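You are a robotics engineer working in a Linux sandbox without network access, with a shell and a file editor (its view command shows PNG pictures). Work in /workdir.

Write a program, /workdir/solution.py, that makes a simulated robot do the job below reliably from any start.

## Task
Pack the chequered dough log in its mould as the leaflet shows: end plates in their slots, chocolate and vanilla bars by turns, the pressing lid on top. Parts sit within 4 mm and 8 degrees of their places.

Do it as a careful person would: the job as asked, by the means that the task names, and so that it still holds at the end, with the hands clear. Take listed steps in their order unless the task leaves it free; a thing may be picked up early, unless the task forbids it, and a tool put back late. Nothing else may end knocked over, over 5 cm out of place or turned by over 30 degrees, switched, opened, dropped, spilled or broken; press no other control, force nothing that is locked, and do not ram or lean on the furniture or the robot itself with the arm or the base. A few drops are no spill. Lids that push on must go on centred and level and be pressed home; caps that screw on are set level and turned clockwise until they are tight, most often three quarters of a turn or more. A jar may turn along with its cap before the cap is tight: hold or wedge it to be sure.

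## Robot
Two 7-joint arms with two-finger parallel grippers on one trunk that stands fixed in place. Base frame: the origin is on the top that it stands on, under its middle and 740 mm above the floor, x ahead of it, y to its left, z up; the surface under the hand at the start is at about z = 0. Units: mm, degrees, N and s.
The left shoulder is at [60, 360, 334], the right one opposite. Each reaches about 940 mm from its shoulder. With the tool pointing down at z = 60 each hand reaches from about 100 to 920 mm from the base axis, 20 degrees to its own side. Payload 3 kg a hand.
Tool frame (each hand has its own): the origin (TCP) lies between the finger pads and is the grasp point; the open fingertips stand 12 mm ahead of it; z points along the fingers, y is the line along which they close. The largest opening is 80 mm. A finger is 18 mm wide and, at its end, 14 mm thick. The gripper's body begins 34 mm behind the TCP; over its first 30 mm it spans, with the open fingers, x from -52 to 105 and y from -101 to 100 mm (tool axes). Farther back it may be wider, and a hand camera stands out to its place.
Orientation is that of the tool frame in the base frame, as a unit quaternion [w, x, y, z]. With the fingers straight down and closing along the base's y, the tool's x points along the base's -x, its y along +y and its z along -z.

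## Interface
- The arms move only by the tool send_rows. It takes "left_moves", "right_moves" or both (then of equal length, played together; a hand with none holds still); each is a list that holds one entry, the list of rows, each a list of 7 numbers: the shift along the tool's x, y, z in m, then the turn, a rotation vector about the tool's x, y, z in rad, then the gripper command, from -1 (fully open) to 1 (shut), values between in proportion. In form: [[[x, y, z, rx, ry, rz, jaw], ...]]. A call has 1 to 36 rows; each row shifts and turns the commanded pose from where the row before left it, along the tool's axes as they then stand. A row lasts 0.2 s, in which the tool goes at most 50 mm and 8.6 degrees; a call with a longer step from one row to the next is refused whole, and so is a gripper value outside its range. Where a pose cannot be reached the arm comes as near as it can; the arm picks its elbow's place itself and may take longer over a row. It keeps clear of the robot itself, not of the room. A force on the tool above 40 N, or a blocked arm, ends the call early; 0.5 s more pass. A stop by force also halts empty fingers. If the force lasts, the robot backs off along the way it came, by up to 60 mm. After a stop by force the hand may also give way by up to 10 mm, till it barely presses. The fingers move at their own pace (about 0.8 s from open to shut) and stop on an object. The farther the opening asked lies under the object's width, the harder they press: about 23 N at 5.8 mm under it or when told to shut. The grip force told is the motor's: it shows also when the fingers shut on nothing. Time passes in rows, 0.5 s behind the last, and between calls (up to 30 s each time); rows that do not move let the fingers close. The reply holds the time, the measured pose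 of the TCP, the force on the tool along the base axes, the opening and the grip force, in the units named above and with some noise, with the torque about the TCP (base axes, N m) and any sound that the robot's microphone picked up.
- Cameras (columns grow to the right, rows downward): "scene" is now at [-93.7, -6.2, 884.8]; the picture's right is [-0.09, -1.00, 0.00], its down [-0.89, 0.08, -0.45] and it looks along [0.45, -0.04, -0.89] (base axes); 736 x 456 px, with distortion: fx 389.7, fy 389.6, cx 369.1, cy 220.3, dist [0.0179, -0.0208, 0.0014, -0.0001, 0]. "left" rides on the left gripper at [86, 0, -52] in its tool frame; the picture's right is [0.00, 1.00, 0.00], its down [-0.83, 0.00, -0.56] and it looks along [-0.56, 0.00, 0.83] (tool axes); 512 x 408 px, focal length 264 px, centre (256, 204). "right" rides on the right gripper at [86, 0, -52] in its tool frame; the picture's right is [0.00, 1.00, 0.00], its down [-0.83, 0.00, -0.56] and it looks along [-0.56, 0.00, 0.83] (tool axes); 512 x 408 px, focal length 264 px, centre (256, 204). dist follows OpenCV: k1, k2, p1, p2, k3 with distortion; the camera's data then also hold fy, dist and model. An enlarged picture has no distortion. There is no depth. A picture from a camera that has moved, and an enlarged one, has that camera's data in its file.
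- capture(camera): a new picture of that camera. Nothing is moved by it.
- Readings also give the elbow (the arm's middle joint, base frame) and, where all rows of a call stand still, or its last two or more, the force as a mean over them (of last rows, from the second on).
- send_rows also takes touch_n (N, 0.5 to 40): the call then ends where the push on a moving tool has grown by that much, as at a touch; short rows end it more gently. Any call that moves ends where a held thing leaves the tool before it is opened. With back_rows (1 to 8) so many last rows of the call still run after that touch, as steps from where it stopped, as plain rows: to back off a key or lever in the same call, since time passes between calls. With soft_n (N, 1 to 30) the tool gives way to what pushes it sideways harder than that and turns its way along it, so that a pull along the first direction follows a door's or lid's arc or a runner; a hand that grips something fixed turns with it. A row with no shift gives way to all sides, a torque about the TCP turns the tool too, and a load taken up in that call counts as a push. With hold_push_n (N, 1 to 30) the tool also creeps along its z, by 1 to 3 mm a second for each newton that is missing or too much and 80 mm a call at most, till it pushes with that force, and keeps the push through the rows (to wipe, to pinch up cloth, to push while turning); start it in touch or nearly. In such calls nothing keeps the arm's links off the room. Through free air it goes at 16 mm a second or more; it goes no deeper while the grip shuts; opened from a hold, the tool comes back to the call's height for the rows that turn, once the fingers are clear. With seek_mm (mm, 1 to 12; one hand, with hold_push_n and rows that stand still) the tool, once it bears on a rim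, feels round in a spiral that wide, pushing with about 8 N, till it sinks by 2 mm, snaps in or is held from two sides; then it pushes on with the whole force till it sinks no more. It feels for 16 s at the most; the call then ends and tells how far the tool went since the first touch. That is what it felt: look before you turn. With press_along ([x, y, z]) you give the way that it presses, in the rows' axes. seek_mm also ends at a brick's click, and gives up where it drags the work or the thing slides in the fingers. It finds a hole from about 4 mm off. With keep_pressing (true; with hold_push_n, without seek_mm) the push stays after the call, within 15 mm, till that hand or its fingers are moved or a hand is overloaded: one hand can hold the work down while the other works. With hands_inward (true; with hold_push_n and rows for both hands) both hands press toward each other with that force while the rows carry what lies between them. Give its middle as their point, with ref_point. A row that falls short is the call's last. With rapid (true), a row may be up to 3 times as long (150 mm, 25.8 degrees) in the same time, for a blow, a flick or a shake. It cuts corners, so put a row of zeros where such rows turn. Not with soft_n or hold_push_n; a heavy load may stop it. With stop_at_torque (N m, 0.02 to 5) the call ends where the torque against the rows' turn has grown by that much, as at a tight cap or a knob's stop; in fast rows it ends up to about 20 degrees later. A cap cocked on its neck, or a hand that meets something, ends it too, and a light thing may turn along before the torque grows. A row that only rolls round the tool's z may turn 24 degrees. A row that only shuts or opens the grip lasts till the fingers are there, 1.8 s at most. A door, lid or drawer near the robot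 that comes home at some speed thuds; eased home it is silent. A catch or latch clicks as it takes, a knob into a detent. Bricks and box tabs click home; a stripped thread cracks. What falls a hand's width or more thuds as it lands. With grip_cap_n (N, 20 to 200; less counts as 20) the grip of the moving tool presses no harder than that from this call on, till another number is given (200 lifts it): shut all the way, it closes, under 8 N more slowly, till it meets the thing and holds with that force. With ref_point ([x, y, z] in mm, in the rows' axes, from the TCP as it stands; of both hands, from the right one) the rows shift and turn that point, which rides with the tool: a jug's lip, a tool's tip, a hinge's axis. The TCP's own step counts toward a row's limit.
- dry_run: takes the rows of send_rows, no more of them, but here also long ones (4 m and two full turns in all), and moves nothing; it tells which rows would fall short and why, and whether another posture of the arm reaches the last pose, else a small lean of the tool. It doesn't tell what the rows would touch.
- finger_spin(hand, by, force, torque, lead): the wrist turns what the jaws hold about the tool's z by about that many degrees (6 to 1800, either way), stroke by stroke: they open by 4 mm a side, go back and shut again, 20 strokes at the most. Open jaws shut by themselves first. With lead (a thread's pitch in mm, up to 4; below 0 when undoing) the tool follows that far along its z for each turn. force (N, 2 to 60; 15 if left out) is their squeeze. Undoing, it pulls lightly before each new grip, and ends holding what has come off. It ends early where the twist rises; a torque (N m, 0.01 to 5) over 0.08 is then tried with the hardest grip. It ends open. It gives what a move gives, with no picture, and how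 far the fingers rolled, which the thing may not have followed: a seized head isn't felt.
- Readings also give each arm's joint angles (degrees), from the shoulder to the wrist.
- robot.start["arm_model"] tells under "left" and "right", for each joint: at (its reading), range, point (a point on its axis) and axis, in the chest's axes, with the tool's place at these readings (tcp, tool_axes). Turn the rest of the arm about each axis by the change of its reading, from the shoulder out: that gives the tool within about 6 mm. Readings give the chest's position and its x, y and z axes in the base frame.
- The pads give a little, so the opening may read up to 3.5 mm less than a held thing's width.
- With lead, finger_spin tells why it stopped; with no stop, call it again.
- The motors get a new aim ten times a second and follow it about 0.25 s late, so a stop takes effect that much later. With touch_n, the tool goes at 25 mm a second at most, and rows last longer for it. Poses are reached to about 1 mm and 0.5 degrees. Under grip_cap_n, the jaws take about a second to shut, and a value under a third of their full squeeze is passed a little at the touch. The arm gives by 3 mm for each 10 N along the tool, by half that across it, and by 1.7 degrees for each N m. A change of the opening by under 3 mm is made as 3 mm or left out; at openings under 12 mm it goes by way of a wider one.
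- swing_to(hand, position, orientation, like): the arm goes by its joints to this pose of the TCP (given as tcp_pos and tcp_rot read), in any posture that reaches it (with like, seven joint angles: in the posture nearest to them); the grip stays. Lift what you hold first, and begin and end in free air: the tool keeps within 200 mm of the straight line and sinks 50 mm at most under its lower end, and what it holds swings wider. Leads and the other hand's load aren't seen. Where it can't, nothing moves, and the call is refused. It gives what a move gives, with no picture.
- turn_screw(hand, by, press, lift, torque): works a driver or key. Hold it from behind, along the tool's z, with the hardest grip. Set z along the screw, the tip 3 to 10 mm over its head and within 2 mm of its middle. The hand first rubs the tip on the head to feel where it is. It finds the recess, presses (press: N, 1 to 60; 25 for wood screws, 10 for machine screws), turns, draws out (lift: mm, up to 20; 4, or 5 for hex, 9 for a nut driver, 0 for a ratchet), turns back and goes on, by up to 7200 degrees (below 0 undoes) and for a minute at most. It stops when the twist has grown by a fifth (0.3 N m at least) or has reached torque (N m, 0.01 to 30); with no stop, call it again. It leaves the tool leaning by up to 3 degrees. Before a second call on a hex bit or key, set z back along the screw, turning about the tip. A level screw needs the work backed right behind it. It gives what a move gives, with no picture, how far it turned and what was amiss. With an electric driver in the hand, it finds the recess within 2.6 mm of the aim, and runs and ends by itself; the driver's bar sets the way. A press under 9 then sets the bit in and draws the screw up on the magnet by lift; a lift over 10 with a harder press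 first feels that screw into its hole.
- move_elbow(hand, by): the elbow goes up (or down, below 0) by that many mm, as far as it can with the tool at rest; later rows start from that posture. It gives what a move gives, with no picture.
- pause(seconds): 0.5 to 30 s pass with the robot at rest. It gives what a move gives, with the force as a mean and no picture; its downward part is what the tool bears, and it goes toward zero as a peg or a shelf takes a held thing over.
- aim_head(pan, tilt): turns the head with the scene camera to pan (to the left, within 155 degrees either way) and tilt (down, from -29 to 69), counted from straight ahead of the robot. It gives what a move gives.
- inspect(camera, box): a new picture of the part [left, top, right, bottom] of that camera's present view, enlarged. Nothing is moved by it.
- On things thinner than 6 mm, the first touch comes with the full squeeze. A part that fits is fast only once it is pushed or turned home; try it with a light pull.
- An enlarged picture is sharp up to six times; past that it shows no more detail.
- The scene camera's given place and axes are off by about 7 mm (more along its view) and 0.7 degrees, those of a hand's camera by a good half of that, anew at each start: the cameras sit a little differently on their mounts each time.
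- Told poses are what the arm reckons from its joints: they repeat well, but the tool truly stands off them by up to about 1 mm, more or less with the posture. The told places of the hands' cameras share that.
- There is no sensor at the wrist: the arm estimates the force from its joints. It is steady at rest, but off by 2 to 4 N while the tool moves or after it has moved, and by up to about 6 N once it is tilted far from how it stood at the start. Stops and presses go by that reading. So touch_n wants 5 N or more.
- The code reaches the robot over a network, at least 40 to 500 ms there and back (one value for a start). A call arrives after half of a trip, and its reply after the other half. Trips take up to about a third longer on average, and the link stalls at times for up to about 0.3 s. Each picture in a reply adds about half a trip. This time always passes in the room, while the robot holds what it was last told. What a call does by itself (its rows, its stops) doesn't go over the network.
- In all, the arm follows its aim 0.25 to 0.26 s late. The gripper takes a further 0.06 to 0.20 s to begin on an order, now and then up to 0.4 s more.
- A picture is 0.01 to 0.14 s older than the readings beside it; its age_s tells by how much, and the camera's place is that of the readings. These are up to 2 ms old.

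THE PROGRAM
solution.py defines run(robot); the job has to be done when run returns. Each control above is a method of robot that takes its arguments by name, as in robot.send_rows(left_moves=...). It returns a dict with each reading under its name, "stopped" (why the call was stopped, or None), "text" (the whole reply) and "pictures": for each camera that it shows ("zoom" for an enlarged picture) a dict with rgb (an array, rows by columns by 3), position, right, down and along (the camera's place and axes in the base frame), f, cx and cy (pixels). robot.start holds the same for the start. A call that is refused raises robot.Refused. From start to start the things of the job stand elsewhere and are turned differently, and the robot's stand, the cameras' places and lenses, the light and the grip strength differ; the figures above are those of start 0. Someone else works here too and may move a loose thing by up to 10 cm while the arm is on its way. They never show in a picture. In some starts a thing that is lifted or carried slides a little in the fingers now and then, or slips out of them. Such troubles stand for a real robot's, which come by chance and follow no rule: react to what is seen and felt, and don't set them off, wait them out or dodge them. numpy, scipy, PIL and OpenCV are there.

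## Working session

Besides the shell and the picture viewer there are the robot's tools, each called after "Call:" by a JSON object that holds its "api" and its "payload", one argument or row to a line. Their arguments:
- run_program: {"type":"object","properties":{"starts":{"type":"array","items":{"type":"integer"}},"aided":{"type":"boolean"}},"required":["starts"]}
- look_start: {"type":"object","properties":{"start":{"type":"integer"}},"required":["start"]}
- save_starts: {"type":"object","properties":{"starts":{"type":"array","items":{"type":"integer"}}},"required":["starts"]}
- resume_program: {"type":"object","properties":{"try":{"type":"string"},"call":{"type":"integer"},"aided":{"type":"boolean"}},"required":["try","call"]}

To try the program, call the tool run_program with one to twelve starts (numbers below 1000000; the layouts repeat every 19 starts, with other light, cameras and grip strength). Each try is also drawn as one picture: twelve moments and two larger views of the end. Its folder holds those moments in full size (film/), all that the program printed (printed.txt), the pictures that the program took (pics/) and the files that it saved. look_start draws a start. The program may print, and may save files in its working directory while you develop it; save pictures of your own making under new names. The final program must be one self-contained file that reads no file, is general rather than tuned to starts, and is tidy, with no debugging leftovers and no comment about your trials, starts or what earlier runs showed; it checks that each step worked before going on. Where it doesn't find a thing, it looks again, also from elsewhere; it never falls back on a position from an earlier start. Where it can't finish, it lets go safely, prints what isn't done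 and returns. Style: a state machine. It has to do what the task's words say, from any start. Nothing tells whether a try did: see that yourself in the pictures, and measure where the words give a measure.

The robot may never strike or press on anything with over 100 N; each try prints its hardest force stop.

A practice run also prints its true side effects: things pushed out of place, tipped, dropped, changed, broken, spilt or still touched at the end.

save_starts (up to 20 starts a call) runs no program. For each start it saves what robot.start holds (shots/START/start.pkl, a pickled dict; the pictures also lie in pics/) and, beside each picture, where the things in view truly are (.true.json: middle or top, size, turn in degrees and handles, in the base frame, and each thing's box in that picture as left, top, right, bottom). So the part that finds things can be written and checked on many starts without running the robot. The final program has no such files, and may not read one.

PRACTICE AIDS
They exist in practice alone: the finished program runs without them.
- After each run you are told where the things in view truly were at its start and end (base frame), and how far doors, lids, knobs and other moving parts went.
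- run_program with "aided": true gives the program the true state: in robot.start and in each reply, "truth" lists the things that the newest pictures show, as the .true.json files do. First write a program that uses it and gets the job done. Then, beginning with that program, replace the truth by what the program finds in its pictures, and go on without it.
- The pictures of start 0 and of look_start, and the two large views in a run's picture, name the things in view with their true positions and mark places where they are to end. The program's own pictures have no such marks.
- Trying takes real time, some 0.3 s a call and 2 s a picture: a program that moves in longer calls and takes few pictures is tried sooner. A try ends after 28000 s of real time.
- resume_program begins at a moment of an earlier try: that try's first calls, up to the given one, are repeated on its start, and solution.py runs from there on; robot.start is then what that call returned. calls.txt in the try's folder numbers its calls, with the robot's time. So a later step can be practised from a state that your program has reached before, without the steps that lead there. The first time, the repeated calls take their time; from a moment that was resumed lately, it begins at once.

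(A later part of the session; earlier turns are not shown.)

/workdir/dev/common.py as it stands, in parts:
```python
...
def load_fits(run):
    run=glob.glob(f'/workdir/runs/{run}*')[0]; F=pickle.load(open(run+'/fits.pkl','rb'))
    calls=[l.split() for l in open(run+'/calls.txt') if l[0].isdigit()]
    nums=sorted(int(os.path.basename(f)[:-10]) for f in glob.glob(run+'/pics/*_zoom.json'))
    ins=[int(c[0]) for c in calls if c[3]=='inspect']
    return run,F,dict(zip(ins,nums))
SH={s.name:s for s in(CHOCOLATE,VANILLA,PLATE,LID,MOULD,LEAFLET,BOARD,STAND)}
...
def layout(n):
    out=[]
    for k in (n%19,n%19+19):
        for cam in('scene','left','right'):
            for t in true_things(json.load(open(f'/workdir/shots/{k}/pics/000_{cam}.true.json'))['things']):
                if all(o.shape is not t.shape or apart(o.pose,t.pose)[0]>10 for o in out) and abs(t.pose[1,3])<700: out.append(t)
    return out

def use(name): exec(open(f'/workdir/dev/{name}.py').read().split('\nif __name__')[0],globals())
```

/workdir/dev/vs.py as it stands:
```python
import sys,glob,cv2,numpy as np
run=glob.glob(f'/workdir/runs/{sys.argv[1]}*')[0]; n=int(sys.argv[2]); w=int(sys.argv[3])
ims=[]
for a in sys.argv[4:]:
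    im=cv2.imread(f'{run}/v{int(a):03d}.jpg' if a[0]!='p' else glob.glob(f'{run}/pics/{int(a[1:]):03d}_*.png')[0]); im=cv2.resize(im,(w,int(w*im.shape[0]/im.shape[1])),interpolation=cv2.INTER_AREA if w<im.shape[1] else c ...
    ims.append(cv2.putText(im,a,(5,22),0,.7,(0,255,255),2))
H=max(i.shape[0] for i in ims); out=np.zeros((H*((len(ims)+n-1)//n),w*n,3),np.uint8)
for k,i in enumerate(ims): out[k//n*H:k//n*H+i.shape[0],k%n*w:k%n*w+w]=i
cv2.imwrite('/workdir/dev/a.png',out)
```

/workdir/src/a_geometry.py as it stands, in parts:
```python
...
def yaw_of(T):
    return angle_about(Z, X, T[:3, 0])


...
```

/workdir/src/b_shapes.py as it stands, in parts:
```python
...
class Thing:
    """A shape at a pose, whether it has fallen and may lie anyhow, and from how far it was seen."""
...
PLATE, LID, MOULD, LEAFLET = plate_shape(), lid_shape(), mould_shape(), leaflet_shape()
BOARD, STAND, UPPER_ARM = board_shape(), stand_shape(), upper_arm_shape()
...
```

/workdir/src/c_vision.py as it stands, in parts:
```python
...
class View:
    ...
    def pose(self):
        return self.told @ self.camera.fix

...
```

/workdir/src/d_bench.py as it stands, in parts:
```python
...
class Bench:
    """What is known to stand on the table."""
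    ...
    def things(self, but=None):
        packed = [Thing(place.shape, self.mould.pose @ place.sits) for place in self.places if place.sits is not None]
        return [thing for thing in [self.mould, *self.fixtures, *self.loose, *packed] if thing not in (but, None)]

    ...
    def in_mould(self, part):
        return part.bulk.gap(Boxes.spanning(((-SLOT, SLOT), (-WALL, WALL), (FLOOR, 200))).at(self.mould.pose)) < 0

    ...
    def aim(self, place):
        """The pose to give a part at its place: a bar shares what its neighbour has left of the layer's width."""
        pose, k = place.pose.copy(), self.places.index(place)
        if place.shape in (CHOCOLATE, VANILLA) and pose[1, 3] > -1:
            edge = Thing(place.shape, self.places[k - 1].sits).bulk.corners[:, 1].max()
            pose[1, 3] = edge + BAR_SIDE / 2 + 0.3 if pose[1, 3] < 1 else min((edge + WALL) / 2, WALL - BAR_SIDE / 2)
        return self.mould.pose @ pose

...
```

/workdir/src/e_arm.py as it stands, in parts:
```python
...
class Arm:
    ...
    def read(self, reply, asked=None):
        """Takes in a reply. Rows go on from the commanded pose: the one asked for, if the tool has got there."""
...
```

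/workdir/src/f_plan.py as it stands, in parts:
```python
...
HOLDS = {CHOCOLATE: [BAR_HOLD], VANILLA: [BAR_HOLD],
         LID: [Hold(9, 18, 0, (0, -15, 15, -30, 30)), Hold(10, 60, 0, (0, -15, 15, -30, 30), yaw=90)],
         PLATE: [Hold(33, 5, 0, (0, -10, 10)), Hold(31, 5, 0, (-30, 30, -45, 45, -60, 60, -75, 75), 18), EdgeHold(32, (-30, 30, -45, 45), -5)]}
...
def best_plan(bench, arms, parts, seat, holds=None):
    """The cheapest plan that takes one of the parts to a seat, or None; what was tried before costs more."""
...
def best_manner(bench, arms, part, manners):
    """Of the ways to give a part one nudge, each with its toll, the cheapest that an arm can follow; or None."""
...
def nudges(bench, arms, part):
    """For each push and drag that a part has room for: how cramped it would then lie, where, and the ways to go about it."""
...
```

```bash
cd /workdir; grep -n "REFUSED" runs/040_*/log.txt | cut -c1-420 | head -20;  grep -n "pressing lid" runs/040_start117/log.txt | tail -70 | cut -c1-200
```

```text
runs/040_start117/log.txt:564:   REFUSED swing_to it found no way there; nothing moved {'hand': 'right', 'position': [335.96257632207175, -176.06616728708775, 220.0536437803616], 'orientation': [1.1441329079518966e-16, 0.6427876096865393, 0.7660444431189781, 9.014775590335046e-17], 'like': [-39.74705458528052, -88.60385892900018, 71.97389960252104, 158.2334463817292, 72.68353129188603, 95.2786946122589, 61.0]}
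runs/040_start117/log.txt:565:   REFUSED swing_to it found no way there; nothing moved {'hand': 'right', 'position': [335.96257632207175, -176.06616728708775, 220.0536437803616], 'orientation': [1.1441329079518966e-16, 0.6427876096865393, 0.7660444431189781, 9.014775590335046e-17], 'like': [-39.74705458528052, -88.60385892900018, 71.97389960252104, 158.2334463817292, 72.68353129188603, 95.2786946122589, 61.0]}
runs/040_start117/log.txt:566:   REFUSED swing_to it found no way there; nothing moved {'hand': 'right', 'position': [335.96257632207175, -176.06616728708775, 220.0536437803616], 'orientation': [1.1441329079518966e-16, 0.6427876096865393, 0.7660444431189781, 9.014775590335046e-17], 'like': [-39.74705458528052, -88.60385892900018, 71.97389960252104, 158.2334463817292, 72.68353129188603, 95.2786946122589, 61.0]}
runs/040_start120/log.txt:365:   REFUSED swing_to it found no way there; nothing moved {'hand': 'left', 'position': [183.9316251158591, -114.28723298068127, 188.7596374261638], 'orientation': [-0.47354230700032485, 0.8712884561580797, -0.012835926622892012, -0.1282550140704525], 'like': [75.29988623101647, 38.67041115879396, 0.17500756517649516, 87.15286940869318, -0.29031197461090663, 112.93384538262337, -106.147694
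runs/040_start120/log.txt:366:   REFUSED swing_to it found no way there; nothing moved {'hand': 'left', 'position': [202.46576868261485, -192.23601820183364, 158.8980660294354], 'orientation': [-0.22377002921251846, 0.9726112781030462, -0.01525915223392081, -0.06100355732324035], 'like': [75.29988623101647, 31.353185959043632, 0.26970458650175705, 97.66086837348787, -0.180300113090421, 77.80517725469096, -106.1476948
runs/040_start120/log.txt:367:   REFUSED swing_to it found no way there; nothing moved {'hand': 'left', 'position': [183.9316251158591, -114.28723298068127, 188.7596374261638], 'orientation': [-0.47354230700032485, 0.8712884561580797, -0.012835926622892012, -0.1282550140704525], 'like': [75.29988623101647, 38.67041115879396, 0.17500756517649516, 87.15286940869318, -0.29031197461090663, 112.93384538262337, -106.147694
826:   v655 best_fit pressing lid 0.63 at [ 369.5 -149.6   90.5] moved [-0.2 -0.1 -0.8  0.4  0.1  0.1] err [-75.5 204.4  62.5] 89.0 tilt 0.4/0  
827:   v655 settle pressing lid 0.40 at [ 399.1 -114.   114.9] moved [-3.5 24.9 76.9 30.6  9.7  1.9] err [-45.9 240.   86.9] 63.4 tilt 32.1/0  
828:   v655 settle pressing lid 0.34 at [ 294.9 -142.4   32.9] moved [ -0.2   1.7  -5.1 -12.5   7.6   1.1] err [-150.1  211.6    4.9] -60.7 tilt 14.7/0  
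829:   v655 settle pressing lid 0.34 at [ 412.5 -186.8  103.3] moved [ 46.4 -24.7  65.3  -0.   -0.   -8.5] err [-32.5 167.2  75.3] -39.5 tilt 0.0/0  
830:   v655 settle pressing lid 0.29 at [ 292.9 -207.1   31.8] moved [ -6.   -1.5  -6.2 -20.6  -1.6  -8. ] err [-152.1  146.9    3.8] -48.5 tilt 20.6/0  
831:   v655 settle pressing lid 0.24 at [ 455.1 -142.9   28.2] moved [-0.5 -5.9 -9.8 20.  -0.9  8.9] err [ 10.1 211.1   0.2] 87.6 tilt 20.0/0  
832:   v655 settle pressing lid 0.35 at [ 445.  -170.8   67.3] moved [ -3.9  -3.5  -6.7   8.1 -35.1  -7.3] err [ -0.  183.2  39.3] -82.2 tilt 36.0/0  
833:   v655 settle pressing lid 0.36 at [ 285.  -143.6   32. ] moved [ -9.1  13.1 -42.  -19.8  -1.1 -10.1] err [-160.   210.4    4. ] 89.3 tilt 19.8/0  
834:   v655 settle pressing lid 1.00 at [ 369.8 -168.4   55.2] moved [-18.   -1.5 -36.8  -1.5  -0.   -0.4] err [-75.2 185.6  27.2] 88.6 tilt 1.5/0  
835:   v655 settle pressing lid 0.51 at [ 328.9 -174.1   42. ] moved [-18.9  14.8 -50.  -17.3  12.4  10.7] err [-116.1  179.9   14. ] -52.1 tilt 21.2/0  
836:   v655 settle pressing lid 0.36 at [ 395.3 -133.4  103.2] moved [ 4.4 11.2 11.2 -0.  -0.  -1.2] err [-49.7 220.6  75.2] 67.8 tilt 0.0/0  
837:   v655 settle pressing lid 0.35 at [ 416.1 -181.2  103.3] moved [ 7.  -4.  11.3  0.   0.  -6.1] err [-28.9 172.8  75.3] -17.1 tilt 0.0/0  
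838:   v655 settle pressing lid 0.30 at [ 293.9 -224.4   33. ] moved [-43.2  -1.4 -59.  -12.   -6.5   9.9] err [-151.1  129.6    5. ] 69.5 tilt 13.6/0  
839:   v655 settle pressing lid 0.90 at [ 370.9 -159.5   73.3] moved [ -9.1  -2.6 -36.7  -1.7  -0.1  -0.2] err [-74.1 194.5  45.3] 88.8 tilt 1.7/0  
840:   v655 settle pressing lid 0.49 at [ 321.7 -165.2   40.3] moved [-11.4  23.5 -69.7 -14.1  11.7   5.3] err [-123.3  188.8   12.3] -47.1 tilt 18.3/0  
841:   v655 settle pressing lid 0.32 at [ 398.2 -141.7  109.2] moved [  4.5   9.7  -0.8 -17.1   0.6   3.6] err [-46.8 212.3  81.2] 62.5 tilt 17.1/0  
842:   v655 settle pressing lid 0.37 at [ 334.6 -186.2  111.3] moved [  7.4  -8.5   1.3 -21.4   4.3  -4.1] err [-110.4  167.8   83.3] 44.2 tilt 21.8/0  
843:   v655 settle pressing lid 0.28 at [ 453.  -241.2   33.8] moved [-54.   32.1 -76.2   5.5 -12.9   3.7] err [  8.  112.8   5.8] -27.9 tilt 14.0/0  
844:   v657 settle pressing lid 0.50 at [ 400.4 -190.2  103.3] moved [-49.   41.2  65.3   0.    0.   -0.7] err [-44.6 163.8  75.3] -1.7 tilt 0.1/0  
845:   v657 settle pressing lid 0.61 at [ 305.1 -150.5   35. ] moved [ -0.    0.3  -3.  -15.8   9.    2.2] err [-139.9  203.5    7. ] -60.0 tilt 18.1/0  
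846:   v657 settle pressing lid 0.34 at [ 388.3 -159.5  112.4] moved [ 5.  63.  74.4 -4.9  7.6 -8.8] err [-56.7 194.5  84.4] 49.9 tilt 9.1/0  
847:   v657 settle pressing lid 0.37 at [ 491.6 -209.4   28. ] moved [-14.  -24.3 -28.   -0.   -0.   -2.4] err [ 46.6 144.6   0. ] 86.6 tilt 0.0/0  
848:   v657 settle pressing lid 0.35 at [ 506.5 -262.3   23.6] moved [-38.8 -42.1 -50.4  16.8   0.4 -11. ] err [61.5 91.7 -4.4] 88.2 tilt 16.8/0  
849:   v657 settle pressing lid 0.69 at [ 351.2 -148.6   98.6] moved [-7.3  0.4  6.6 14.7 -3.4 -9.5] err [-93.8 205.4  70.6] 89.2 tilt 15.1/0  
850:   v657 settle pressing lid 0.69 at [ 380.1 -149.3   95.6] moved [ 10.    6.3   3.6 -14.9   0.5  -0.4] err [-64.9 204.7  67.6] 88.6 tilt 15.0/0  
851:   v657 settle pressing lid 0.28 at [ 487.  -206.1   28. ] moved [-37.7 -55.7 -64.    0.    0.   -3.4] err [ 42.  147.9   0. ] 85.6 tilt 0.1/0  
852:   v657 settle pressing lid 0.45 at [ 320.7 -236.    37.3] moved [-24.2 -21.3 -54.7   3.8  -6.   -7.4] err [-124.3  118.     9.3] 51.4 tilt 7.1/0  
853:   v657 settle pressing lid 0.54 at [ 302.2 -109.1   34.2] moved [ -0.8   4.8 -57.8 -12.1   9.5   1.3] err [-142.8  244.9    6.2] -50.8 tilt 15.4/0  
854:   v657 settle pressing lid 0.50 at [ 350.7 -121.5  112.6] moved [  1.8  -0.7   2.6 -13.  -17.3  -3.2] err [-94.3 232.5  84.6] -82.2 tilt 21.7/0  
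855:   v657 settle pressing lid 0.40 at [ 388.7 -141.4  108.4] moved [  1.2  -2.   -1.6   7.1 -11.2  -2.2] err [-56.3 212.6  80.4] 56.1 tilt 13.2/0  
856:   v657 settle pressing lid 0.53 at [ 320.5 -182.3   37.3] moved [-18.3  26.3 -72.7   0.1  -0.   -4.5] err [-124.5  171.7    9.3] -45.5 tilt 0.1/0  
857:   v657 settle pressing lid 0.43 at [ 410.6 -165.5  111.2] moved [  3.3   2.2   1.2  25.6   2.5 -14.5] err [-34.4 188.5  83.2] 85.5 tilt 25.6/0  
858:   v657 settle pressing lid 0.19 at [ 301.4 -217.9   37.3] moved [-10.9 -39.2 -72.7   0.    0.   -1.5] err [-143.6  136.1    9.3] 7.5 tilt 0.0/0  
859:   v657 settle pressing lid 0.54 at [ 331.8 -205.1  109. ] moved [ -0.8   0.2  -1.  -24.4  -0.9  -1.2] err [-113.2  148.9   81. ] 68.0 tilt 24.4/0  
860:   v657 settle pressing lid 0.52 at [ 373.8 -197.4  113.7] moved [12.3  7.4  3.7 15.4 13.   4.8] err [-71.2 156.6  85.7] -54.5 tilt 20.1/0  
861:choose #657 t=988 cpu=310 pressing lid
862:search #657 t=988 cpu=310 pressing lid
865:   v668 settle pressing lid 0.55 at [ 444.6 -350.3   27.9] moved [ -1.6 -12.2   0.    0.1   0.   -2.5] err [-0.4  3.7 -0.1] 6.5 tilt 0.1/0  
866:   v668 settle pressing lid 0.59 at [ 446.9 -436.1   40.2] moved [ 9.9  6.1 12.3 10.2  9.  -6.5] err [  1.9 -82.1  12.2] 83.2 tilt 13.5/0  
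867:   v668 settle pressing lid 0.33 at [ 429.8 -313.6   29.6] moved [-8.2 -9.1  1.7 -5.1  6.9 -9.5] err [-15.2  40.4   1.6] 49.1 tilt 8.5/0  
868:   v668 settle pressing lid 0.32 at [ 457.3 -371.6   35.3] moved [-1.2  5.1  7.4 -0.9  6.2 -1.2] err [ 12.3 -17.6   7.3] 47.7 tilt 6.2/0  
872:   v675 settle pressing lid 0.37 at [ 440.3 -336.4   27.9] moved [ 4.  -0.3 -0.  -0.  -0.   1.1] err [-4.7 17.6 -0.1] -19.9 tilt 0.0/0  
873:   v675 settle pressing lid 0.48 at [ 534.5 -370.    26.4] moved [ 4.  -0.5  8.4 12.   3.5 -4.6] err [ 89.5 -16.   -1.6] 84.8 tilt 12.5/0  
874:   v675 settle pressing lid 0.36 at [ 468.8 -302.    29. ] moved [ -2.    1.1  11.  -10.1   5.5   6.3] err [23.8 52.   1. ] 34.8 tilt 11.5/0  
875:   v675 settle pressing lid 0.39 at [ 368.3 -270.3   26. ] moved [ -5.9   3.3   8.  -20.1  -0.2   5.8] err [-76.7  83.7  -2. ] -5.3 tilt 20.0/0  
876:   v675 settle pressing lid 0.37 at [ 487.4 -323.3   27.9] moved [-3.1 -2.1 -0.   1.   1.6  4.7] err [42.4 30.7 -0.1] 33.7 tilt 1.9/0  
880:   v685 settle pressing lid 0.48 at [475.7 583.   18. ] moved [-4.3  3.   0.   0.   0.   1.3] err [ 30.7 937.  -10. ] 0.3 tilt 0.0/0  
881:   v685 settle pressing lid 0.35 at [648.4 395.8  18. ] moved [ 6.4 -4.2  0.   0.1  0.  -1.4] err [203.4 749.8 -10. ] -2.4 tilt 0.1/0  
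882:   v685 settle pressing lid 0.33 at [127.6 280.8  18. ] moved [-9.5 -6.1 -0.   0.   0.  -7.4] err [-317.4  634.8  -10. ] 41.6 tilt 0.0/0  
883:   v685 settle pressing lid 0.43 at [452.8 521.2  18. ] moved [-0.2 -4.8 -0.   0.  -0.   1. ] err [  7.8 875.2 -10. ] -0.0 tilt 0.0/0  
884:   v685 settle pressing lid 0.31 at [159.3 364.9  18. ] moved [ 1.5 -3.1  0.  -0.1 -0.   9.7] err [-285.7  718.9  -10. ] 88.7 tilt 0.1/0  
885:   v685 settle pressing lid 0.29 at [125.8 362.4  18. ] moved [-2.6 -5.4  0.   0.  -0.  -0.1] err [-319.2  716.4  -10. ] -81.1 tilt 0.0/0  
886:   v685 settle pressing lid 0.16 at [283.8 659.4  18. ] moved [-1.3 -2.1 -0.   0.   0.  -2.3] err [-161.2 1013.4  -10. ] 76.7 tilt 0.0/0  
887:   v685 settle pressing lid 0.33 at [571.9 396.1  18. ] moved [ 1.9 -3.9  0.   0.  -0.  -2.8] err [126.9 750.1 -10. ] -3.8 tilt 0.0/0  
891:   v694 settle pressing lid 0.86 at [ 444.7 -352.    27.9] moved [ 0.7  4.   0.   0.  -0.   0.5] err [-0.3  2.  -0.1] -0.5 tilt 0.0/0  
892:choose #694 t=1076 cpu=338 pressing lid
894:approach #694 t=1076 cpu=338 pressing lid
898:   v699 settle pressing lid 0.84 at [ 444.1 -352.9   27.9] moved [-0.6 -0.8 -0.   0.1  0.   0.2] err [-0.9  1.1 -0.1] -0.3 tilt 0.1/0  
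902:close_in #700 t=1087 cpu=338 pressing lid
904:   v702 settle pressing lid 0.85 at [ 443.8 -353.    28.1] moved [-0.3 -0.1  0.2  0.2  0.   0.1] err [-1.2  1.   0.1] -0.2 tilt 0.3/0  
906:grasp #703 t=1089 cpu=339 pressing lid
912:   v709 settle_held pressing lid 0.75 at [ 443.1 -354.2  140.4] moved [-0.3 -0.9  0.2 -0.6  0.1  0.1] err [-0.9 -0.2  0.4] -0.1 tilt 0.3/0  
913:bring #709 t=1097 cpu=340 pressing lid
916:   v712 settle_held pressing lid 0.77 at [ 369.5 -149.9  125.7] moved [-0.1  0.  -0.1 -0.2 -0.2 -0. ] err [ 0.5  0.1 -0.3] -0.1 tilt 0.3/0  
918:lower #712 t=1102 cpu=342 pressing lid
926:check #719 t=1111 cpu=342 pressing lid
930:   v721 best_fit pressing lid 0.83 at [ 368.7 -149.6   91.1] moved [ 0.3  0.8  0.1 -0.  -0.   0.2] err [-0.3  0.4 -0.9] 0.1 tilt 0.0/0  
931:choose #723 t=1113 cpu=343 pressing lid
932:choose #723 t=1113 cpu=343 pressing lid
933:finish #723 t=1113 cpu=343 pressing lid
```

```bash
cd /workdir; sed -n 448,520p runs/040_start119/log.txt | cut -c1-200 | grep -v "fit board 0.00"
```

```text
   plan right [484.9 269.2  19. ] cost 13 Drag [429.8 234.1  19.   -0.    0.   59.8] 180 (-15, 0) 35.0
approach #333 t=525 cpu=73 bar 3 of layer 3
   #339 swing right [  36.   36.   26.   93.  -36.   51. -191.] off 1.3
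   #340 r to [470.  223.  197.8] off [ 0.  -0.1 -0.2] [ 0.  -0.  -0.1] F [1.8, -1.4, 1.5] w 0.0 21.1
   #341 r to [470.  223.  197.7] off [ 0.  -0.1 -0.1] [ 0.  -0.  -0.1] F [1.9, -1.7, 1.4] w 28.1 0.2
   v342 settle chocolate bar 1.00 at [486.8 269.8  19. ] moved [ 0.7 -1.9 -0.   0.  -0.   0.6] err [-1.2 -0.2  0. ] 0.4 tilt 0.0/0  
   v342 fit board 0.88 at [ 367.7 -201.9   -0.1] moved [-0.5 -1.2  0.  -0.  -0.   0.4] err [   9.7 -511.9   -5.1] 2.9 tilt 0.0/0  
   v342 fit board 1.00 at [355.1 309.    0. ] moved [-0.2 -0.   0.   0.   0.   0.4] err [-2.9 -1.  -5. ] 0.0 tilt 0.0/0  
   dry every row is in reach
close_in #343 t=548 cpu=74 bar 3 of layer 3
   #344 r to [472.5 223.7  77.3] off [-0.1 -0.3  0.4] [ 0.2 -0.3 -0.2] F [1.6, -0.6, 1.6] w 28.1 0.1
   v345 settle chocolate bar 1.00 at [487.3 270.2  19.1] moved [ 0.4 -0.5  0.   0.1 -0.   0. ] err [-0.7  0.2  0.1] 0.5 tilt 0.1/0  
   dry every row is in reach
nudge #346 t=551 cpu=74 bar 3 of layer 3
   #347 r to [478.9 224.1  55.6] off [ 0.6 -0.  -0.1] [-0.  -0.1  0.2] F [0.6, -0.6, 2.3] w 28.1 0.0
   #348 r to [484.7 224.2  33.9] off [ 0.6 -0.1 -0.3] [-0.  -0.1  0.2] F [0.9, -1.6, 1.6] w 28.1 0.1
   #349 r to [484.8 224.2  33.8] off [ 0.3 -0.1 -0.1] [-0.  -0.1  0.1] F [0.9, -1.5, 1.9] w 17.7 2.0
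   STOPPED send_rows stopped in row 1 (right hand): the held thing left the tool; the commanded pose is now the measured one
   #350 r to [407.3 196.   36.9] off [77.7 28.5  1.2] [ 0.1  0.  30.2] F [0.9, -0.6, -0.3] w 17.4 0.9
   #351 r to [407.3 196.   36.9] off [-0.2 -0.1  0.2] [ 0.1 -0.1  0.2] F [1.3, -0.6, 2.2] w 16.9 0.1
   #352 r to [407.2 195.9  36.9] off [-0.2 -0.   0.1] [ 0.1 -0.   0.2] F [1.3, -0.7, 1.9] w 28.1 0.1
   #353 r to [401.5 199.   91.1] off [ 0.   0.8 -0.6] [ 0.1 -0.   0.1] F [1.1, -1.4, 0.9] w 28.1 0.0
   #354 r to [369.9 217.  226.3] off [-0.1  1.2 -0.7] [-0.  -0.2 -0.1] F [2.8, -0.9, 1.1] w 28.1 0.0
   v355 fit board 0.71 at [ 367.2 -200.8   -0.1] moved [ 1.2  0.3  0.   0.  -0.   0.1] err [   9.2 -510.8   -5.1] 3.0 tilt 0.0/0  
   v355 fit board 1.00 at [356.4 309.8   0. ] moved [ 0.7 -1.3  0.   0.   0.   0.1] err [-1.6 -0.2 -5. ] 0.1 tilt 0.0/0  
choose #355 t=572 cpu=74 bar 3 of layer 3
   plan left [432.3 234.5  19.1] cost 6 [  0.    0.   13.5   0.    0.  180. ] 28 0
approach #355 t=572 cpu=74 bar 3 of layer 3
   #362 swing left [  20.  -10.    0.  148.    0.   42. -100.] off 2.0
   #363 l to [466.4 214.6 221.8] off [-0.1 -0.1 -0.4] [-0.1  0.1  0.3] F [1.1, 1.8, 2.5] w 0.0 21.2
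   #364 l to [466.4 214.5 221.7] off [-0.1 -0.1 -0.3] [-0.   0.1  0.2] F [1.1, 1.9, 2.5] w 28.1 0.1
   v365 settle chocolate bar 0.01 at [440.4 229.8  19. ] moved [ 0.  -9.4 -0.  -0.1  0.   2.1] err [-88.6 -19.2  10. ] -20.4 tilt 0.0/90  
   v365 fit board 1.00 at [ 362.6 -201.5   -0.1] moved [-0.   4.7  0.  -0.   0.  -0.2] err [   4.6 -511.5   -5.1] 2.8 tilt 0.0/0  
   v365 fit board 1.00 at [355.4 309.9   0. ] moved [ 0.1  1.   0.   0.   0.  -0.5] err [-2.6 -0.1 -5. ] -0.4 tilt 0.0/0  
   v365 settle chocolate bar 0.98 at [526.2 248.2  13.5] moved [-3.2 -0.4  4.5 -0.7 -4.2  3.4] err [-2.8 -0.8  4.5] 0.5 tilt 4.3/90  
   v365 settle chocolate bar 0.30 at [365.9 157.3   9. ] moved [ 7.6  3.8 -0.  -0.   0.  -0.1] err [ 14.9 106.3 -20. ] 89.9 tilt 0.0/0  
choose #365 t=589 cpu=77 bar 3 of layer 3
search #365 t=589 cpu=87 bar 3 of layer 3
   v373 fit board 0.99 at [ 365.2 -203.    -0.1] moved [-1.9 -2.3 -0.   0.  -0.  -0.3]   
   v373 fit board 0.93 at [357.1 309.7   0. ] moved [-0.3 -1.7  0.   0.  -0.  -0.1]   
   v373 settle chocolate bar 0.97 at [524.7 246.8  12.1] moved [-1.7  1.3 -1.3  1.1  3.5  0.1] err [-4.3 -2.2  3.1] 0.6 tilt 0.7/90  
choose #373 t=607 cpu=88 bar 3 of layer 3
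search #373 t=607 cpu=99 bar 3 of layer 3
   v379 fit board 0.99 at [ 365.2 -203.    -0.1] moved [ 0. -0. -0.  0.  0. -0.]   
   v379 fit board 0.93 at [357.1 309.7   0. ] moved [ 0. -0.  0.  0. -0. -0.]   
   v379 settle chocolate bar 0.98 at [524.8 246.7  12.1] moved [-1.8  1.2 -1.3  1.2  3.4  0.2] err [-4.2 -2.3  3.1] 0.6 tilt 0.8/90  
choose #379 t=623 cpu=100 bar 3 of layer 3
search #379 t=623 cpu=111 bar 3 of layer 3
   v385 fit board 0.99 at [ 365.2 -203.    -0.1] moved [-0. -0. -0.  0. -0.  0.]   
   v385 fit board 0.92 at [357.1 309.7   0. ] moved [ 0.  0.  0.  0. -0.  0.]   
   v385 settle chocolate bar 0.97 at [524.8 246.8  12.1] moved [-1.7  1.2 -1.3  0.9  3.3  0.3] err [-4.2 -2.2  3.1] 0.8 tilt 0.9/90  
choose #385 t=639 cpu=112 bar 3 of layer 3
search #385 t=639 cpu=124 bar 3 of layer 3
   v391 fit board 0.99 at [ 365.2 -203.    -0.1] moved [-0. -0. -0.  0. -0. -0.]   
   v391 fit board 0.92 at [357.1 309.7   0. ] moved [-0. -0.  0.  0. -0. -0.]   
   v391 settle chocolate bar 0.97 at [524.7 246.8  12.1] moved [-1.7  1.3 -1.3  1.   3.5  0.2] err [-4.3 -2.2  3.1] 0.6 tilt 0.7/90  
choose #391 t=655 cpu=125 bar 3 of layer 3
search #391 t=655 cpu=137 bar 3 of layer 3
   v397 fit board 0.99 at [ 365.2 -203.    -0.1] moved [ 0.  0. -0.  0. -0. -0.]   
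   v397 fit board 0.92 at [357.2 309.7   0. ] moved [ 0. -0.  0.  0. -0.  0.]   
   v397 settle chocolate bar 0.97 at [524.8 246.8  12.1] moved [-1.7  1.3 -1.3  1.1  3.4  0.1] err [-4.2 -2.2  3.1] 0.5 tilt 0.8/90  
choose #397 t=672 cpu=138 bar 3 of layer 3
search #397 t=672 cpu=151 bar 3 of layer 3
   v403 fit board 0.99 at [ 365.2 -203.    -0.1] moved [ 0. -0. -0.  0. -0. -0.]   
   v403 fit board 0.91 at [357.1 309.7   0. ] moved [ 0.  0.  0.  0. -0. -0.]   
   v403 settle chocolate bar 0.97 at [524.8 246.7  12.1] moved [-1.8  1.3 -1.3  1.1  3.5  0.1] err [-4.2 -2.3  3.1] 0.6 tilt 0.7/90  
choose #403 t=691 cpu=153 bar 3 of layer 3
search #403 t=691 cpu=164 bar 3 of layer 3
   v409 fit board 0.98 at [ 365.2 -203.    -0.1] moved [ 0.  0. -0.  0.  0.  0.]   
   v409 fit board 0.92 at [357.1 309.7   0. ] moved [ 0.  0.  0.  0. -0.  0.]   
   v409 settle chocolate bar 0.97 at [524.8 246.9  12.1] moved [-1.6  1.3 -1.3  1.   3.4  0.2] err [-4.2 -2.1  3.1] 0.7 tilt 0.8/90  
choose #409 t=707 cpu=165 bar 3 of layer 3
search #409 t=707 cpu=175 bar 3 of layer 3
```

```bash
cd /workdir; grep -n "^[a-z].*lid\|plan \|!!\|STOPPED\|REFUSED" runs/040_start117/log.txt | tail -42 | cut -c1-170;  awk '/^bring.*pressing lid/{f=1} f' runs/040_start117/log.txt | head -22 | cut -c1-190; grep -h "settle_held pressing" runs/040*/log.txt | cut -c1-170
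```

```text
623:   plan right [203.7 251.1   9. ] cost 17 Drag [258.7 153.4   9.   -0.   -0.  103.9] 0 (0, -30) 35.0
648:   plan right [257.4 150.3  19. ] cost 12 [ 0.   0.  13.5  0.   0.   0. ] 28 0
688:   plan right [ 442.  -353.1   27.9] cost 8 [ 0.  0. 10.  0.  0. 90.] 70 0
689:approach #562 t=814 cpu=172 pressing lid
697:close_in #571 t=827 cpu=173 pressing lid
701:grasp #574 t=829 cpu=174 pressing lid
708:bring #580 t=837 cpu=175 pressing lid
719:  !! Setback('the pressing lid does not keep still in the fingers')
720:recover #587 t=847 cpu=179 pressing lid
722:put_back #588 t=851 cpu=179 pressing lid
729:choose #594 t=865 cpu=179 pressing lid
730:revisit #594 t=865 cpu=179 pressing lid
732:check #601 t=878 cpu=179 pressing lid
772:choose #605 t=881 cpu=234 pressing lid
773:search #605 t=881 cpu=234 pressing lid
777:choose #616 t=922 cpu=239 pressing lid
778:   plan right [ 443.3 -352.3   27.9] cost 8 [  0.   0.  10.  -0.  -0. -90.] 70 0
779:approach #616 t=922 cpu=239 pressing lid
787:close_in #622 t=933 cpu=240 pressing lid
791:grasp #625 t=936 cpu=240 pressing lid
798:bring #631 t=943 cpu=241 pressing lid
803:lower #634 t=948 cpu=243 pressing lid
807:   STOPPED send_rows stopped in row 1 (right hand): the force on the tool changed by as much as was asked; the commanded pose now lies on the row's line, as far along
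809:  !! Setback("stopped in row 1 (right hand): the force on the tool changed by as much as was asked; the commanded pose now lies on the row's line, as far along as the
810:recover #638 t=954 cpu=243 pressing lid
812:put_back #639 t=956 cpu=243 pressing lid
819:choose #645 t=969 cpu=243 pressing lid
820:revisit #645 t=969 cpu=243 pressing lid
822:check #653 t=986 cpu=243 pressing lid
861:choose #657 t=988 cpu=310 pressing lid
862:search #657 t=988 cpu=310 pressing lid
892:choose #694 t=1076 cpu=338 pressing lid
893:   plan right [ 444.7 -352.    27.9] cost 15 [  0.    0.   10.8  11.8 -11.8  89.4] 70 0
894:approach #694 t=1076 cpu=338 pressing lid
902:close_in #700 t=1087 cpu=338 pressing lid
906:grasp #703 t=1089 cpu=339 pressing lid
913:bring #709 t=1097 cpu=340 pressing lid
918:lower #712 t=1102 cpu=342 pressing lid
926:check #719 t=1111 cpu=342 pressing lid
931:choose #723 t=1113 cpu=343 pressing lid
932:choose #723 t=1113 cpu=343 pressing lid
933:finish #723 t=1113 cpu=343 pressing lid
bring #580 t=837 cpu=175 pressing lid
   #581 r to [ 368.6 -149.1  149.7] off [ 0.1 -0.1  0.3] [ 0.2 -0.1 -0.1] F [0.2, 0.4, 0.3] w 59.8 29.8
   #582 r to [ 368.6 -149.1  135.7] off [ 0.  -0.1  0.2] [-0.1 -0.1 -0.1] F [0.3, 0.9, 0.7] w 59.8 30.3
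   v583 settle_held pressing lid 0.80 at [ 369.4 -149.2  125.5] moved [ 0.1  0.7 -0.6  6.1  0.  -0.1] err [ 0.4 -0.2 -0.5] -0.4 tilt 6.0/0  
   v583 fit mould 0.95 at [ 369.6 -150.2   -1. ] moved [-0.9  0.1 -1.   0.  -0.  -0. ] err [-0.4 -0.2 -1. ] -0.2 tilt 0.0/0  
   #584 r to [ 368.1 -150.1  136.3] off [ 0.4 -0.2  0.3] [-0.4 -0.1  0.2] F [0.4, 2.3, -0.5] w 59.8 30.0
   v585 settle_held pressing lid 0.79 at [ 376.8 -150.5  129.4] moved [ -0.1  -7.    3.5 -46.7  -0.    0.1] err [ 6.8 -0.5  3.4] 0.2 tilt 46.8/6  
   v585 fit mould 0.85 at [ 369.6 -150.1   -1.4] moved [ 0.2 -0.1 -1.4  0.  -0.   0. ] err [-0.4 -0.1 -1.4] -0.1 tilt 0.0/0  
   #586 r to [ 368.8 -149.8  141.1] off [ 0.4 -0.2 -0.5] [ 0.3  0.1 -0. ] F [-1.2, -1.0, -1.9] w 59.8 29.7
   v587 settle_held pressing lid 0.71 at [ 369.6 -150.2  130.3] moved [ 0.   0.3  0.1  3.8  0.1 -0.4] err [ 6.6 -0.2 -2.7] -0.6 tilt 3.9/41  
   v587 fit mould 0.95 at [ 369.  -150.2   -0.5] moved [-0.2  0.6 -0.5  0.   0.  -0. ] err [-1.  -0.2 -0.5] -0.1 tilt 0.0/0  
  !! Setback('the pressing lid does not keep still in the fingers')
recover #587 t=847 cpu=179 pressing lid
   #588 r to [ 385.4 -150.2  200. ] off [ 0.3 -0.6 -0.2] [-0.1  0.   0. ] F [-3.5, 1.9, -3.2] w 59.8 29.8
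put_back #588 t=851 cpu=179 pressing lid
   #589 r to [ 443.2 -354.4  160.6] off [0.3 0.1 0.1] [0.1 0.2 0.2] F [-0.4, 2.0, -1.2] w 59.8 30.3
   #590 r to [ 443.2 -354.4   63.9] off [ 0.7  0.2 -0.1] [0.2 0.2 0.2] F [0.2, 0.7, 0.7] w 59.8 29.6
   #591 r to [ 443.2 -354.4   39.9] off [ 0.5  0.3 -0.2] [-0.   0.2 -0.3] F [-0.1, 2.2, 1.7] w 59.8 29.9
   #592 r to [ 443.3 -354.3   39.9] off [ 0.3  0.2 -0.1] [-0.   0.1 -0.2] F [0.0, 2.0, 2.3] w 69.6 0.1
   #593 r to [ 443.4 -354.2   64.8] off [-1.2  0.  -0.2] [-0.   0.1  0. ] F [-0.7, 1.1, -1.4] w 69.6 0.1
   #594 r to [ 443.  -354.2  152. ] off [-0.2 -0.1  0.7] [ 0.  -0.1 -0.2] F [-0.2, -1.3, -0.1] w 69.6 0.1
choose #594 t=865 cpu=179 pressing lid
   v470 settle_held pressing lid 0.78 at [ 417.9 -173.4  141.5] moved [-0.1 -1.8  1.3 -0.4  0.1  0.1] err [-0.1  1.6  1.5] 0.8 tilt 0.3/0  
   v473 settle_held pressing lid 0.86 at [368.8  49.6 125.5] moved [-0.1  0.  -0.1 -0.3  0.  -0.1] err [-1.2  0.6  1.5] 0.2 tilt 0.3/1  
   v404 settle_held pressing lid 0.70 at [ 444.7 -265.2  141.7] moved [-0.4 -1.1  1.6 -0.   0.   0. ] err [-0.3 -0.2  0.7] 0.2 tilt 0.1/0  
   v407 settle_held pressing lid 0.75 at [370.4 -49.7 125.8] moved [-0.1 -0.  -0.2 -0.5 -0.2 -0.1] err [-0.6  0.3  0.8] -0.2 tilt 0.6/0  
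   v516 settle_held pressing lid 0.74 at [ 468.6 -220.1  141. ] moved [ 0.7  0.9  0.9 -7.7 -0.1  0.2] err [-1.4 -1.1  1. ] -0.0 tilt 7.8/0  
   v519 settle_held pressing lid 0.92 at [368.4 -49.7 125.9] moved [-0.   0.8  0.1  7.8 -0.1 -0.2] err [-1.6 -0.7  0.9] -0.8 tilt 7.7/8  
   v521 settle_held pressing lid 0.79 at [370.1 -49.7 126.4] moved [ 0.1 -0.3 -0.1  0.8  0.1  0.3] err [-0.9 -0.7  0.4] -0.4 tilt 0.6/0  
   v580 settle_held pressing lid 0.66 at [ 443.4 -355.2  140.7] moved [ 0.7 -1.4  1.2 -0.3 -0.2 -0.2] err [-0.6 -1.2  0.7] -0.1 tilt 0.1/0  
   v583 settle_held pressing lid 0.80 at [ 369.4 -149.2  125.5] moved [ 0.1  0.7 -0.6  6.1  0.  -0.1] err [ 0.4 -0.2 -0.5] -0.4 tilt 6.0/0  
   v585 settle_held pressing lid 0.79 at [ 376.8 -150.5  129.4] moved [ -0.1  -7.    3.5 -46.7  -0.    0.1] err [ 6.8 -0.5  3.4] 0.2 tilt 46.8/6  
   v587 settle_held pressing lid 0.71 at [ 369.6 -150.2  130.3] moved [ 0.   0.3  0.1  3.8  0.1 -0.4] err [ 6.6 -0.2 -2.7] -0.6 tilt 3.9/41  
   v631 settle_held pressing lid 0.68 at [ 444.  -353.2  140.9] moved [ 0.   1.1  0.9  0.3 -0.2  0. ] err [-0.   0.8  0.9] -0.3 tilt 0.4/0  
   v634 settle_held pressing lid 0.91 at [ 369.3 -150.   125.8] moved [ 0.1  0.1 -0.2  0.6  0.1 -0.1] err [-0.7  0.   0.8] -0.3 tilt 0.7/0  
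   v709 settle_held pressing lid 0.75 at [ 443.1 -354.2  140.4] moved [-0.3 -0.9  0.2 -0.6  0.1  0.1] err [-0.9 -0.2  0.4] -0.1 tilt 0.3/0  
   v712 settle_held pressing lid 0.77 at [ 369.5 -149.9  125.7] moved [-0.1  0.  -0.1 -0.2 -0.2 -0. ] err [ 0.5  0.1 -0.3] -0.1 tilt 0.3/0  
   v490 settle_held pressing lid 0.77 at [ 414.9 -133.1  141.1] moved [-0.4 -1.4  0.8 -0.1 -0.   0.1] err [ 0.9 -0.1  1.1] 0.0 tilt 0.1/0  
   v493 settle_held pressing lid 0.72 at [369.8  51.5 125.9] moved [ 0.1  0.1 -0.   0.   0.  -0.2] err [0.8 0.5 0.9] 0.3 tilt 0.1/0  
   v440 settle_held pressing lid 0.81 at [ 399.8 -255.7  141.6] moved [-0.7  1.3  0.8  0.6 -0.   0.1] err [-1.2  0.3  0.6] 0.1 tilt 0.4/0  
   v443 settle_held pressing lid 0.82 at [370.2 -51.  126.6] moved [ 0.  -0.3 -0.  -0.1 -0.  -0.3] err [-0.8 -0.   0.6] 0.3 tilt 0.2/1  
   v462 settle_held pressing lid 0.77 at [ 435.3 -100.2  141.4] moved [-0.4 -1.6  0.9 -0.2  0.1  0.1] err [ 0.3 -1.2  1.4] 0.2 tilt 0.3/0  
   v465 settle_held pressing lid 0.80 at [369.3 100.  126.5] moved [ 0.1 -0.  -0.  -0.2 -0.1 -0.1] err [ 0.3 -0.   1.5] 0.5 tilt 0.2/0  
```

```bash
cd /workdir; cat > dev/p14.py <<'E'
exec(open('/workdir/dev/common.py').read()); use('p8')
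def bench_from(run,vn,n_done):
    run,F,_=load_fits(run); f=[f for f in F if f[0]==vn and f[2] in('chocolate bar','vanilla bar','pressing lid','end plate')][-1]
    b=Bench(); t=Thing(SH[f[2]],f[4]); O=[Thing(SH[n],P) for n,P in f[6] if n in SH]
    b.mould=[o for o in O if o.shape is MOULD][0]; b.fixtures=[o for o in O if o.shape in(BOARD,LEAFLET,STAND)]
    b.loose=[t]+[o for o in O if o.shape in HOLDS and not b.in_mould(o)]
    for pl in b.places[:n_done]: pl.sits=pl.pose
    return b,t,b.places[n_done]
def table(b,t,pl):
    S=b.aim(pl); print(best_plan(b,arms,[t],S))
    for cramped,end,part,manners in sorted(nudges(b,arms,t),key=lambda o:o[0]):
        t0=time.time(); n=best_manner(b,arms,t,manners)
        s=f'{cramped:.0f} {end[:3,3]} {yaw_of(end):.0f} '
        if n:
            start,t.pose=t.pose,end; p=best_plan(b,arms,[t],S); t.pose=start
            s+=f'{type(n).__name__} {n.arm.name} {n.cost:.0f} lean {n.lean} yaw {n.yaw} -> {p and round(p.cost)}'
        print(s,f'{time.time()-t0:.1f}s',flush=True)
if __name__=='__main__':
    b,t,pl=bench_from(sys.argv[1],int(sys.argv[2]),int(sys.argv[3]))
    for o in b.things(): print(o.shape.name,o.pose[:3,3],round(yaw_of(o.pose)))
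    table(b,t,pl)
E
export OMP_NUM_THREADS=1 OPENBLAS_NUM_THREADS=1; python dev/p14.py 040_start119 379 10; python dev/vs.py 040_start117 2 700 580 583 585 587
```

```text
mould [368.  50.   0.] 90
leaflet [523. 104.  -0.] -93
board [ 365. -203.   -0.] 99
board [357. 310.   0.] 96
stand [ 474. -239.   10.] 99
stand [ 414. -249.   10.] 99
chocolate bar [525. 247.  12.] 84
pressing lid [ 425. -138.   28.] 9
end plate [368. 114.  61.] 180
end plate [368. -15.  61.] 180
chocolate bar [387.  49.  29.] 90
vanilla bar [368.  50.  29.] 90
chocolate bar [349.  50.  29.] 90
vanilla bar [387.  49.  47.] 90
chocolate bar [368.  50.  47.] 90
vanilla bar [349.  50.  47.] 90
chocolate bar [387.  49.  65.] 90
vanilla bar [368.  50.  65.] 90
None
14 [473. 227.  19.] 139  0.5s
16 [479. 278.  19.] 29  0.5s
17 [435. 254.  19.] 29  0.6s
17 [436. 260.  19.] 139  0.5s
19 [454. 334.  19.] 114  0.5s
21 [398. 293.  19.] 139  0.5s
30 [391. 230.  19.] 29  0.5s
38 [466. 218.  19.] 54  0.5s
52 [474. 288.  19.] 114  0.5s
117 [530. 296.  17.] 84  0.5s
120 [536. 346.  17.] 84  0.5s
125 [496. 258.  19.] 54  0.5s
206 [514. 147.   9.] 84  0.5s
208 [519. 197.  12.] 84  0.5s
214 [494. 242.  20.] 114  0.5s
```

```bash
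cd /workdir; for d in runs/038_* runs/040_*; do echo $d $(grep "settle leaflet" $d/log.txt | tail -1 | cut -c1-120); done; cat > dev/l3.py <<'E'
exec(open('/workdir/dev/common.py').read())
for i in range(19):
    print(i,[(t.pose[:2,3].round(),round(yaw_of(t.pose))) for t in layout(i) if t.shape is LEAFLET])
E
python dev/l3.py; grep "leaflet" runs/040_start119/log.txt | cut -c1-150
```

```text
runs/038_start101 v10 settle leaflet 0.61 at [522.7 -84.1 0.2] moved [ 3. 2.3 -16.3 0. 0. 1.2]
runs/038_start103 v9 settle leaflet 0.61 at [549.1 -77.9 0.2] moved [ 6.6 15.7 -3.5 -0. 0. 0.4]
runs/038_start104 v9 settle leaflet 0.56 at [487.2 -18.5 0.1] moved [-20.2 2.5 6.5 -0. 0. -2.4]
runs/038_start106 v9 settle leaflet 0.60 at [549.4 -75.8 0.2] moved [-3.3 7.1 -7.3 -0. -0. -0.7]
runs/038_start107 v10 settle leaflet 0.65 at [542.7 -99.9 0.2] moved [-0.6 7. 5.9 -0. 0. -2.9]
runs/038_start109 v9 settle leaflet 0.63 at [542.6 -66.3 0.2] moved [-2.4 10. -2.3 -0. -0. -0.5]
runs/038_start110 v9 settle leaflet 0.55 at [486. 82.9 0.1] moved [ 8.7 -4.5 4.6 -0. 0. -0.2]
runs/038_start111 v10 settle leaflet 0.63 at [539.9 32.3 0.2] moved [ 2.1 -0.8 6.8 -0. 0. -0.1]
runs/038_start113 v10 settle leaflet 0.59 at [544.7 1.4 0.2] moved [-8.5 3.4 -4.3 -0. 0. -0.2]
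runs/038_start95 v10 settle leaflet 0.64 at [562.5 73.9 0.1] moved [ 8. 5.6 -3.8 -0. 0. -0.1]
runs/038_start96 v9 settle leaflet 0.62 at [548.8 0.8 0.2] moved [ 17.3 -2.4 -11.7 -0. 0. -0.1]
runs/038_start98 v10 settle leaflet 0.62 at [ 542.3 -207.5 0.3] moved [-5.5 3.5 3.6 -0. 0. -1.4]
runs/040_start114 v9 settle leaflet 0.61 at [562.4 76.5 0.2] moved [ -5. -0.4 -12.2 -0. 0. 0.8]
runs/040_start115 v9 settle leaflet 0.64 at [547.8 4.2 0.2] moved [-11.3 -6. 5.2 -0. 0. -1.8]
runs/040_start116 v9 settle leaflet 0.62 at [544.9 -35.5 0.2] moved [ 4.4 -2.2 -11.6 -0. 0. -0.4]
runs/040_start117 v9 settle leaflet 0.61 at [ 541.2 -206.7 0.2] moved [-19.9 10.7 -4.1 -0. 0. -0.1]
runs/040_start118 v9 settle leaflet 0.78 at [562.3 29.5 0.6] moved [-1.2 -2.4 6.4 -0. -0. -0.3]
runs/040_start119 v9 settle leaflet 0.60 at [522.8 104. -0.1] moved [ 7.3 -4.8 -9.9 0. -0. -0.3]
runs/040_start120 v9 settle leaflet 0.63 at [522.8 -84.3 0.2] moved [19.8 3.2 2. 0. 0. 0.4]
runs/040_start121 v10 settle leaflet 0.67 at [560.3 68.1 0.2] moved [-1.9 -7.7 8.6 -0. 0. -0.5]
0 [(array([563.,  76.]), -91)]
1 [(array([549.,   3.]), -86)]
2 [(array([546., -33.]), -96)]
3 [(array([ 542., -209.]), -92)]
4 [(array([553.,  28.]), -92)]
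5 [(array([559., 100.]), -92)]
6 [(array([522., -85.]), -90)]
7 [(array([561.,  70.]), -93)]
8 [(array([548., -78.]), -93)]
9 [(array([488., -17.]), -85)]
10 [(array([558., 125.]), -89)]
11 [(array([551., -74.]), -91)]
12 [(array([543., -98.]), -92)]
13 [(array([532.,  79.]), -90)]
14 [(array([543., -68.]), -88)]
15 [(array([486.,  84.]), -90)]
16 [(array([539.,  31.]), -89)]
17 [(array([539.,  12.]), -87)]
18 [(array([545.,   0.]), -86)]
   v9 settle leaflet 0.83 at [527.9 111.1   9.9] moved [-8.9 -6.4  9.9 -0.   0.  -0.6]   
   v9 settle leaflet 0.60 at [522.8 104.   -0.1] moved [ 7.3 -4.8 -9.9  0.  -0.  -0.3]   
```

View /workdir/dev/a.png

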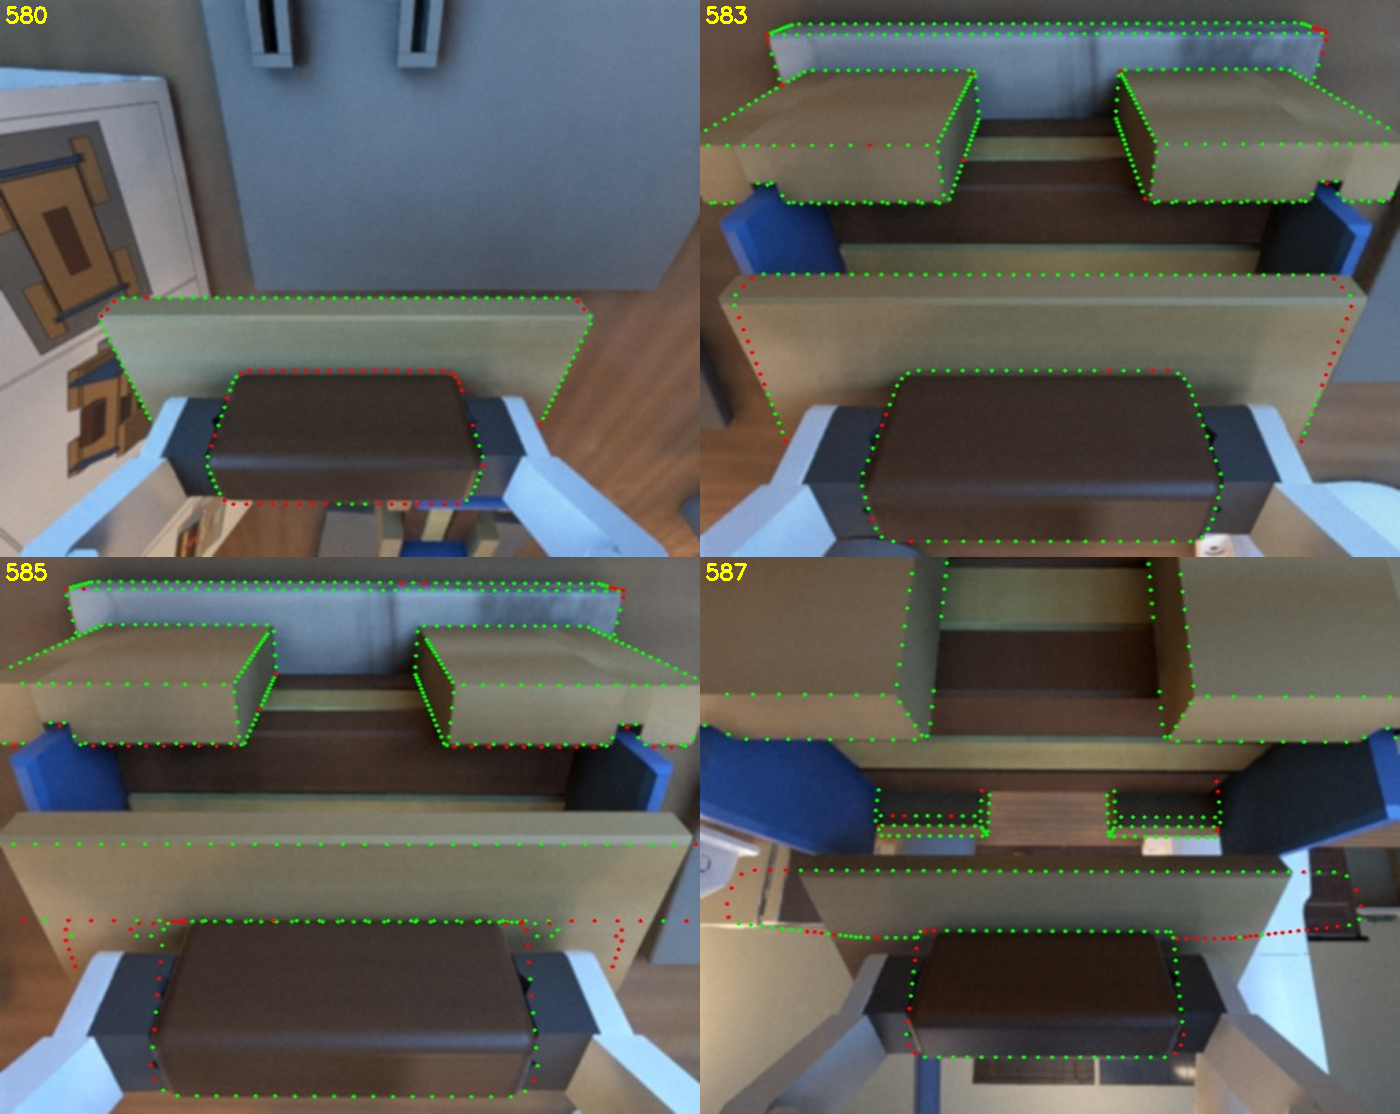

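```bash
cd /workdir; python - <<'E'
import cv2,numpy as np
ims=[cv2.imread(f'runs/040_start{n}/v009.jpg') for n in (119,118,114)]
print([i.shape for i in ims])
cv2.imwrite('dev/a.png',np.hstack([cv2.resize(i[:430,400:1050],None,fx=1,fy=1) for i in ims]))
E
```

```text
[(870, 1412, 3), (870, 1412, 3), (870, 1411, 3)]
```

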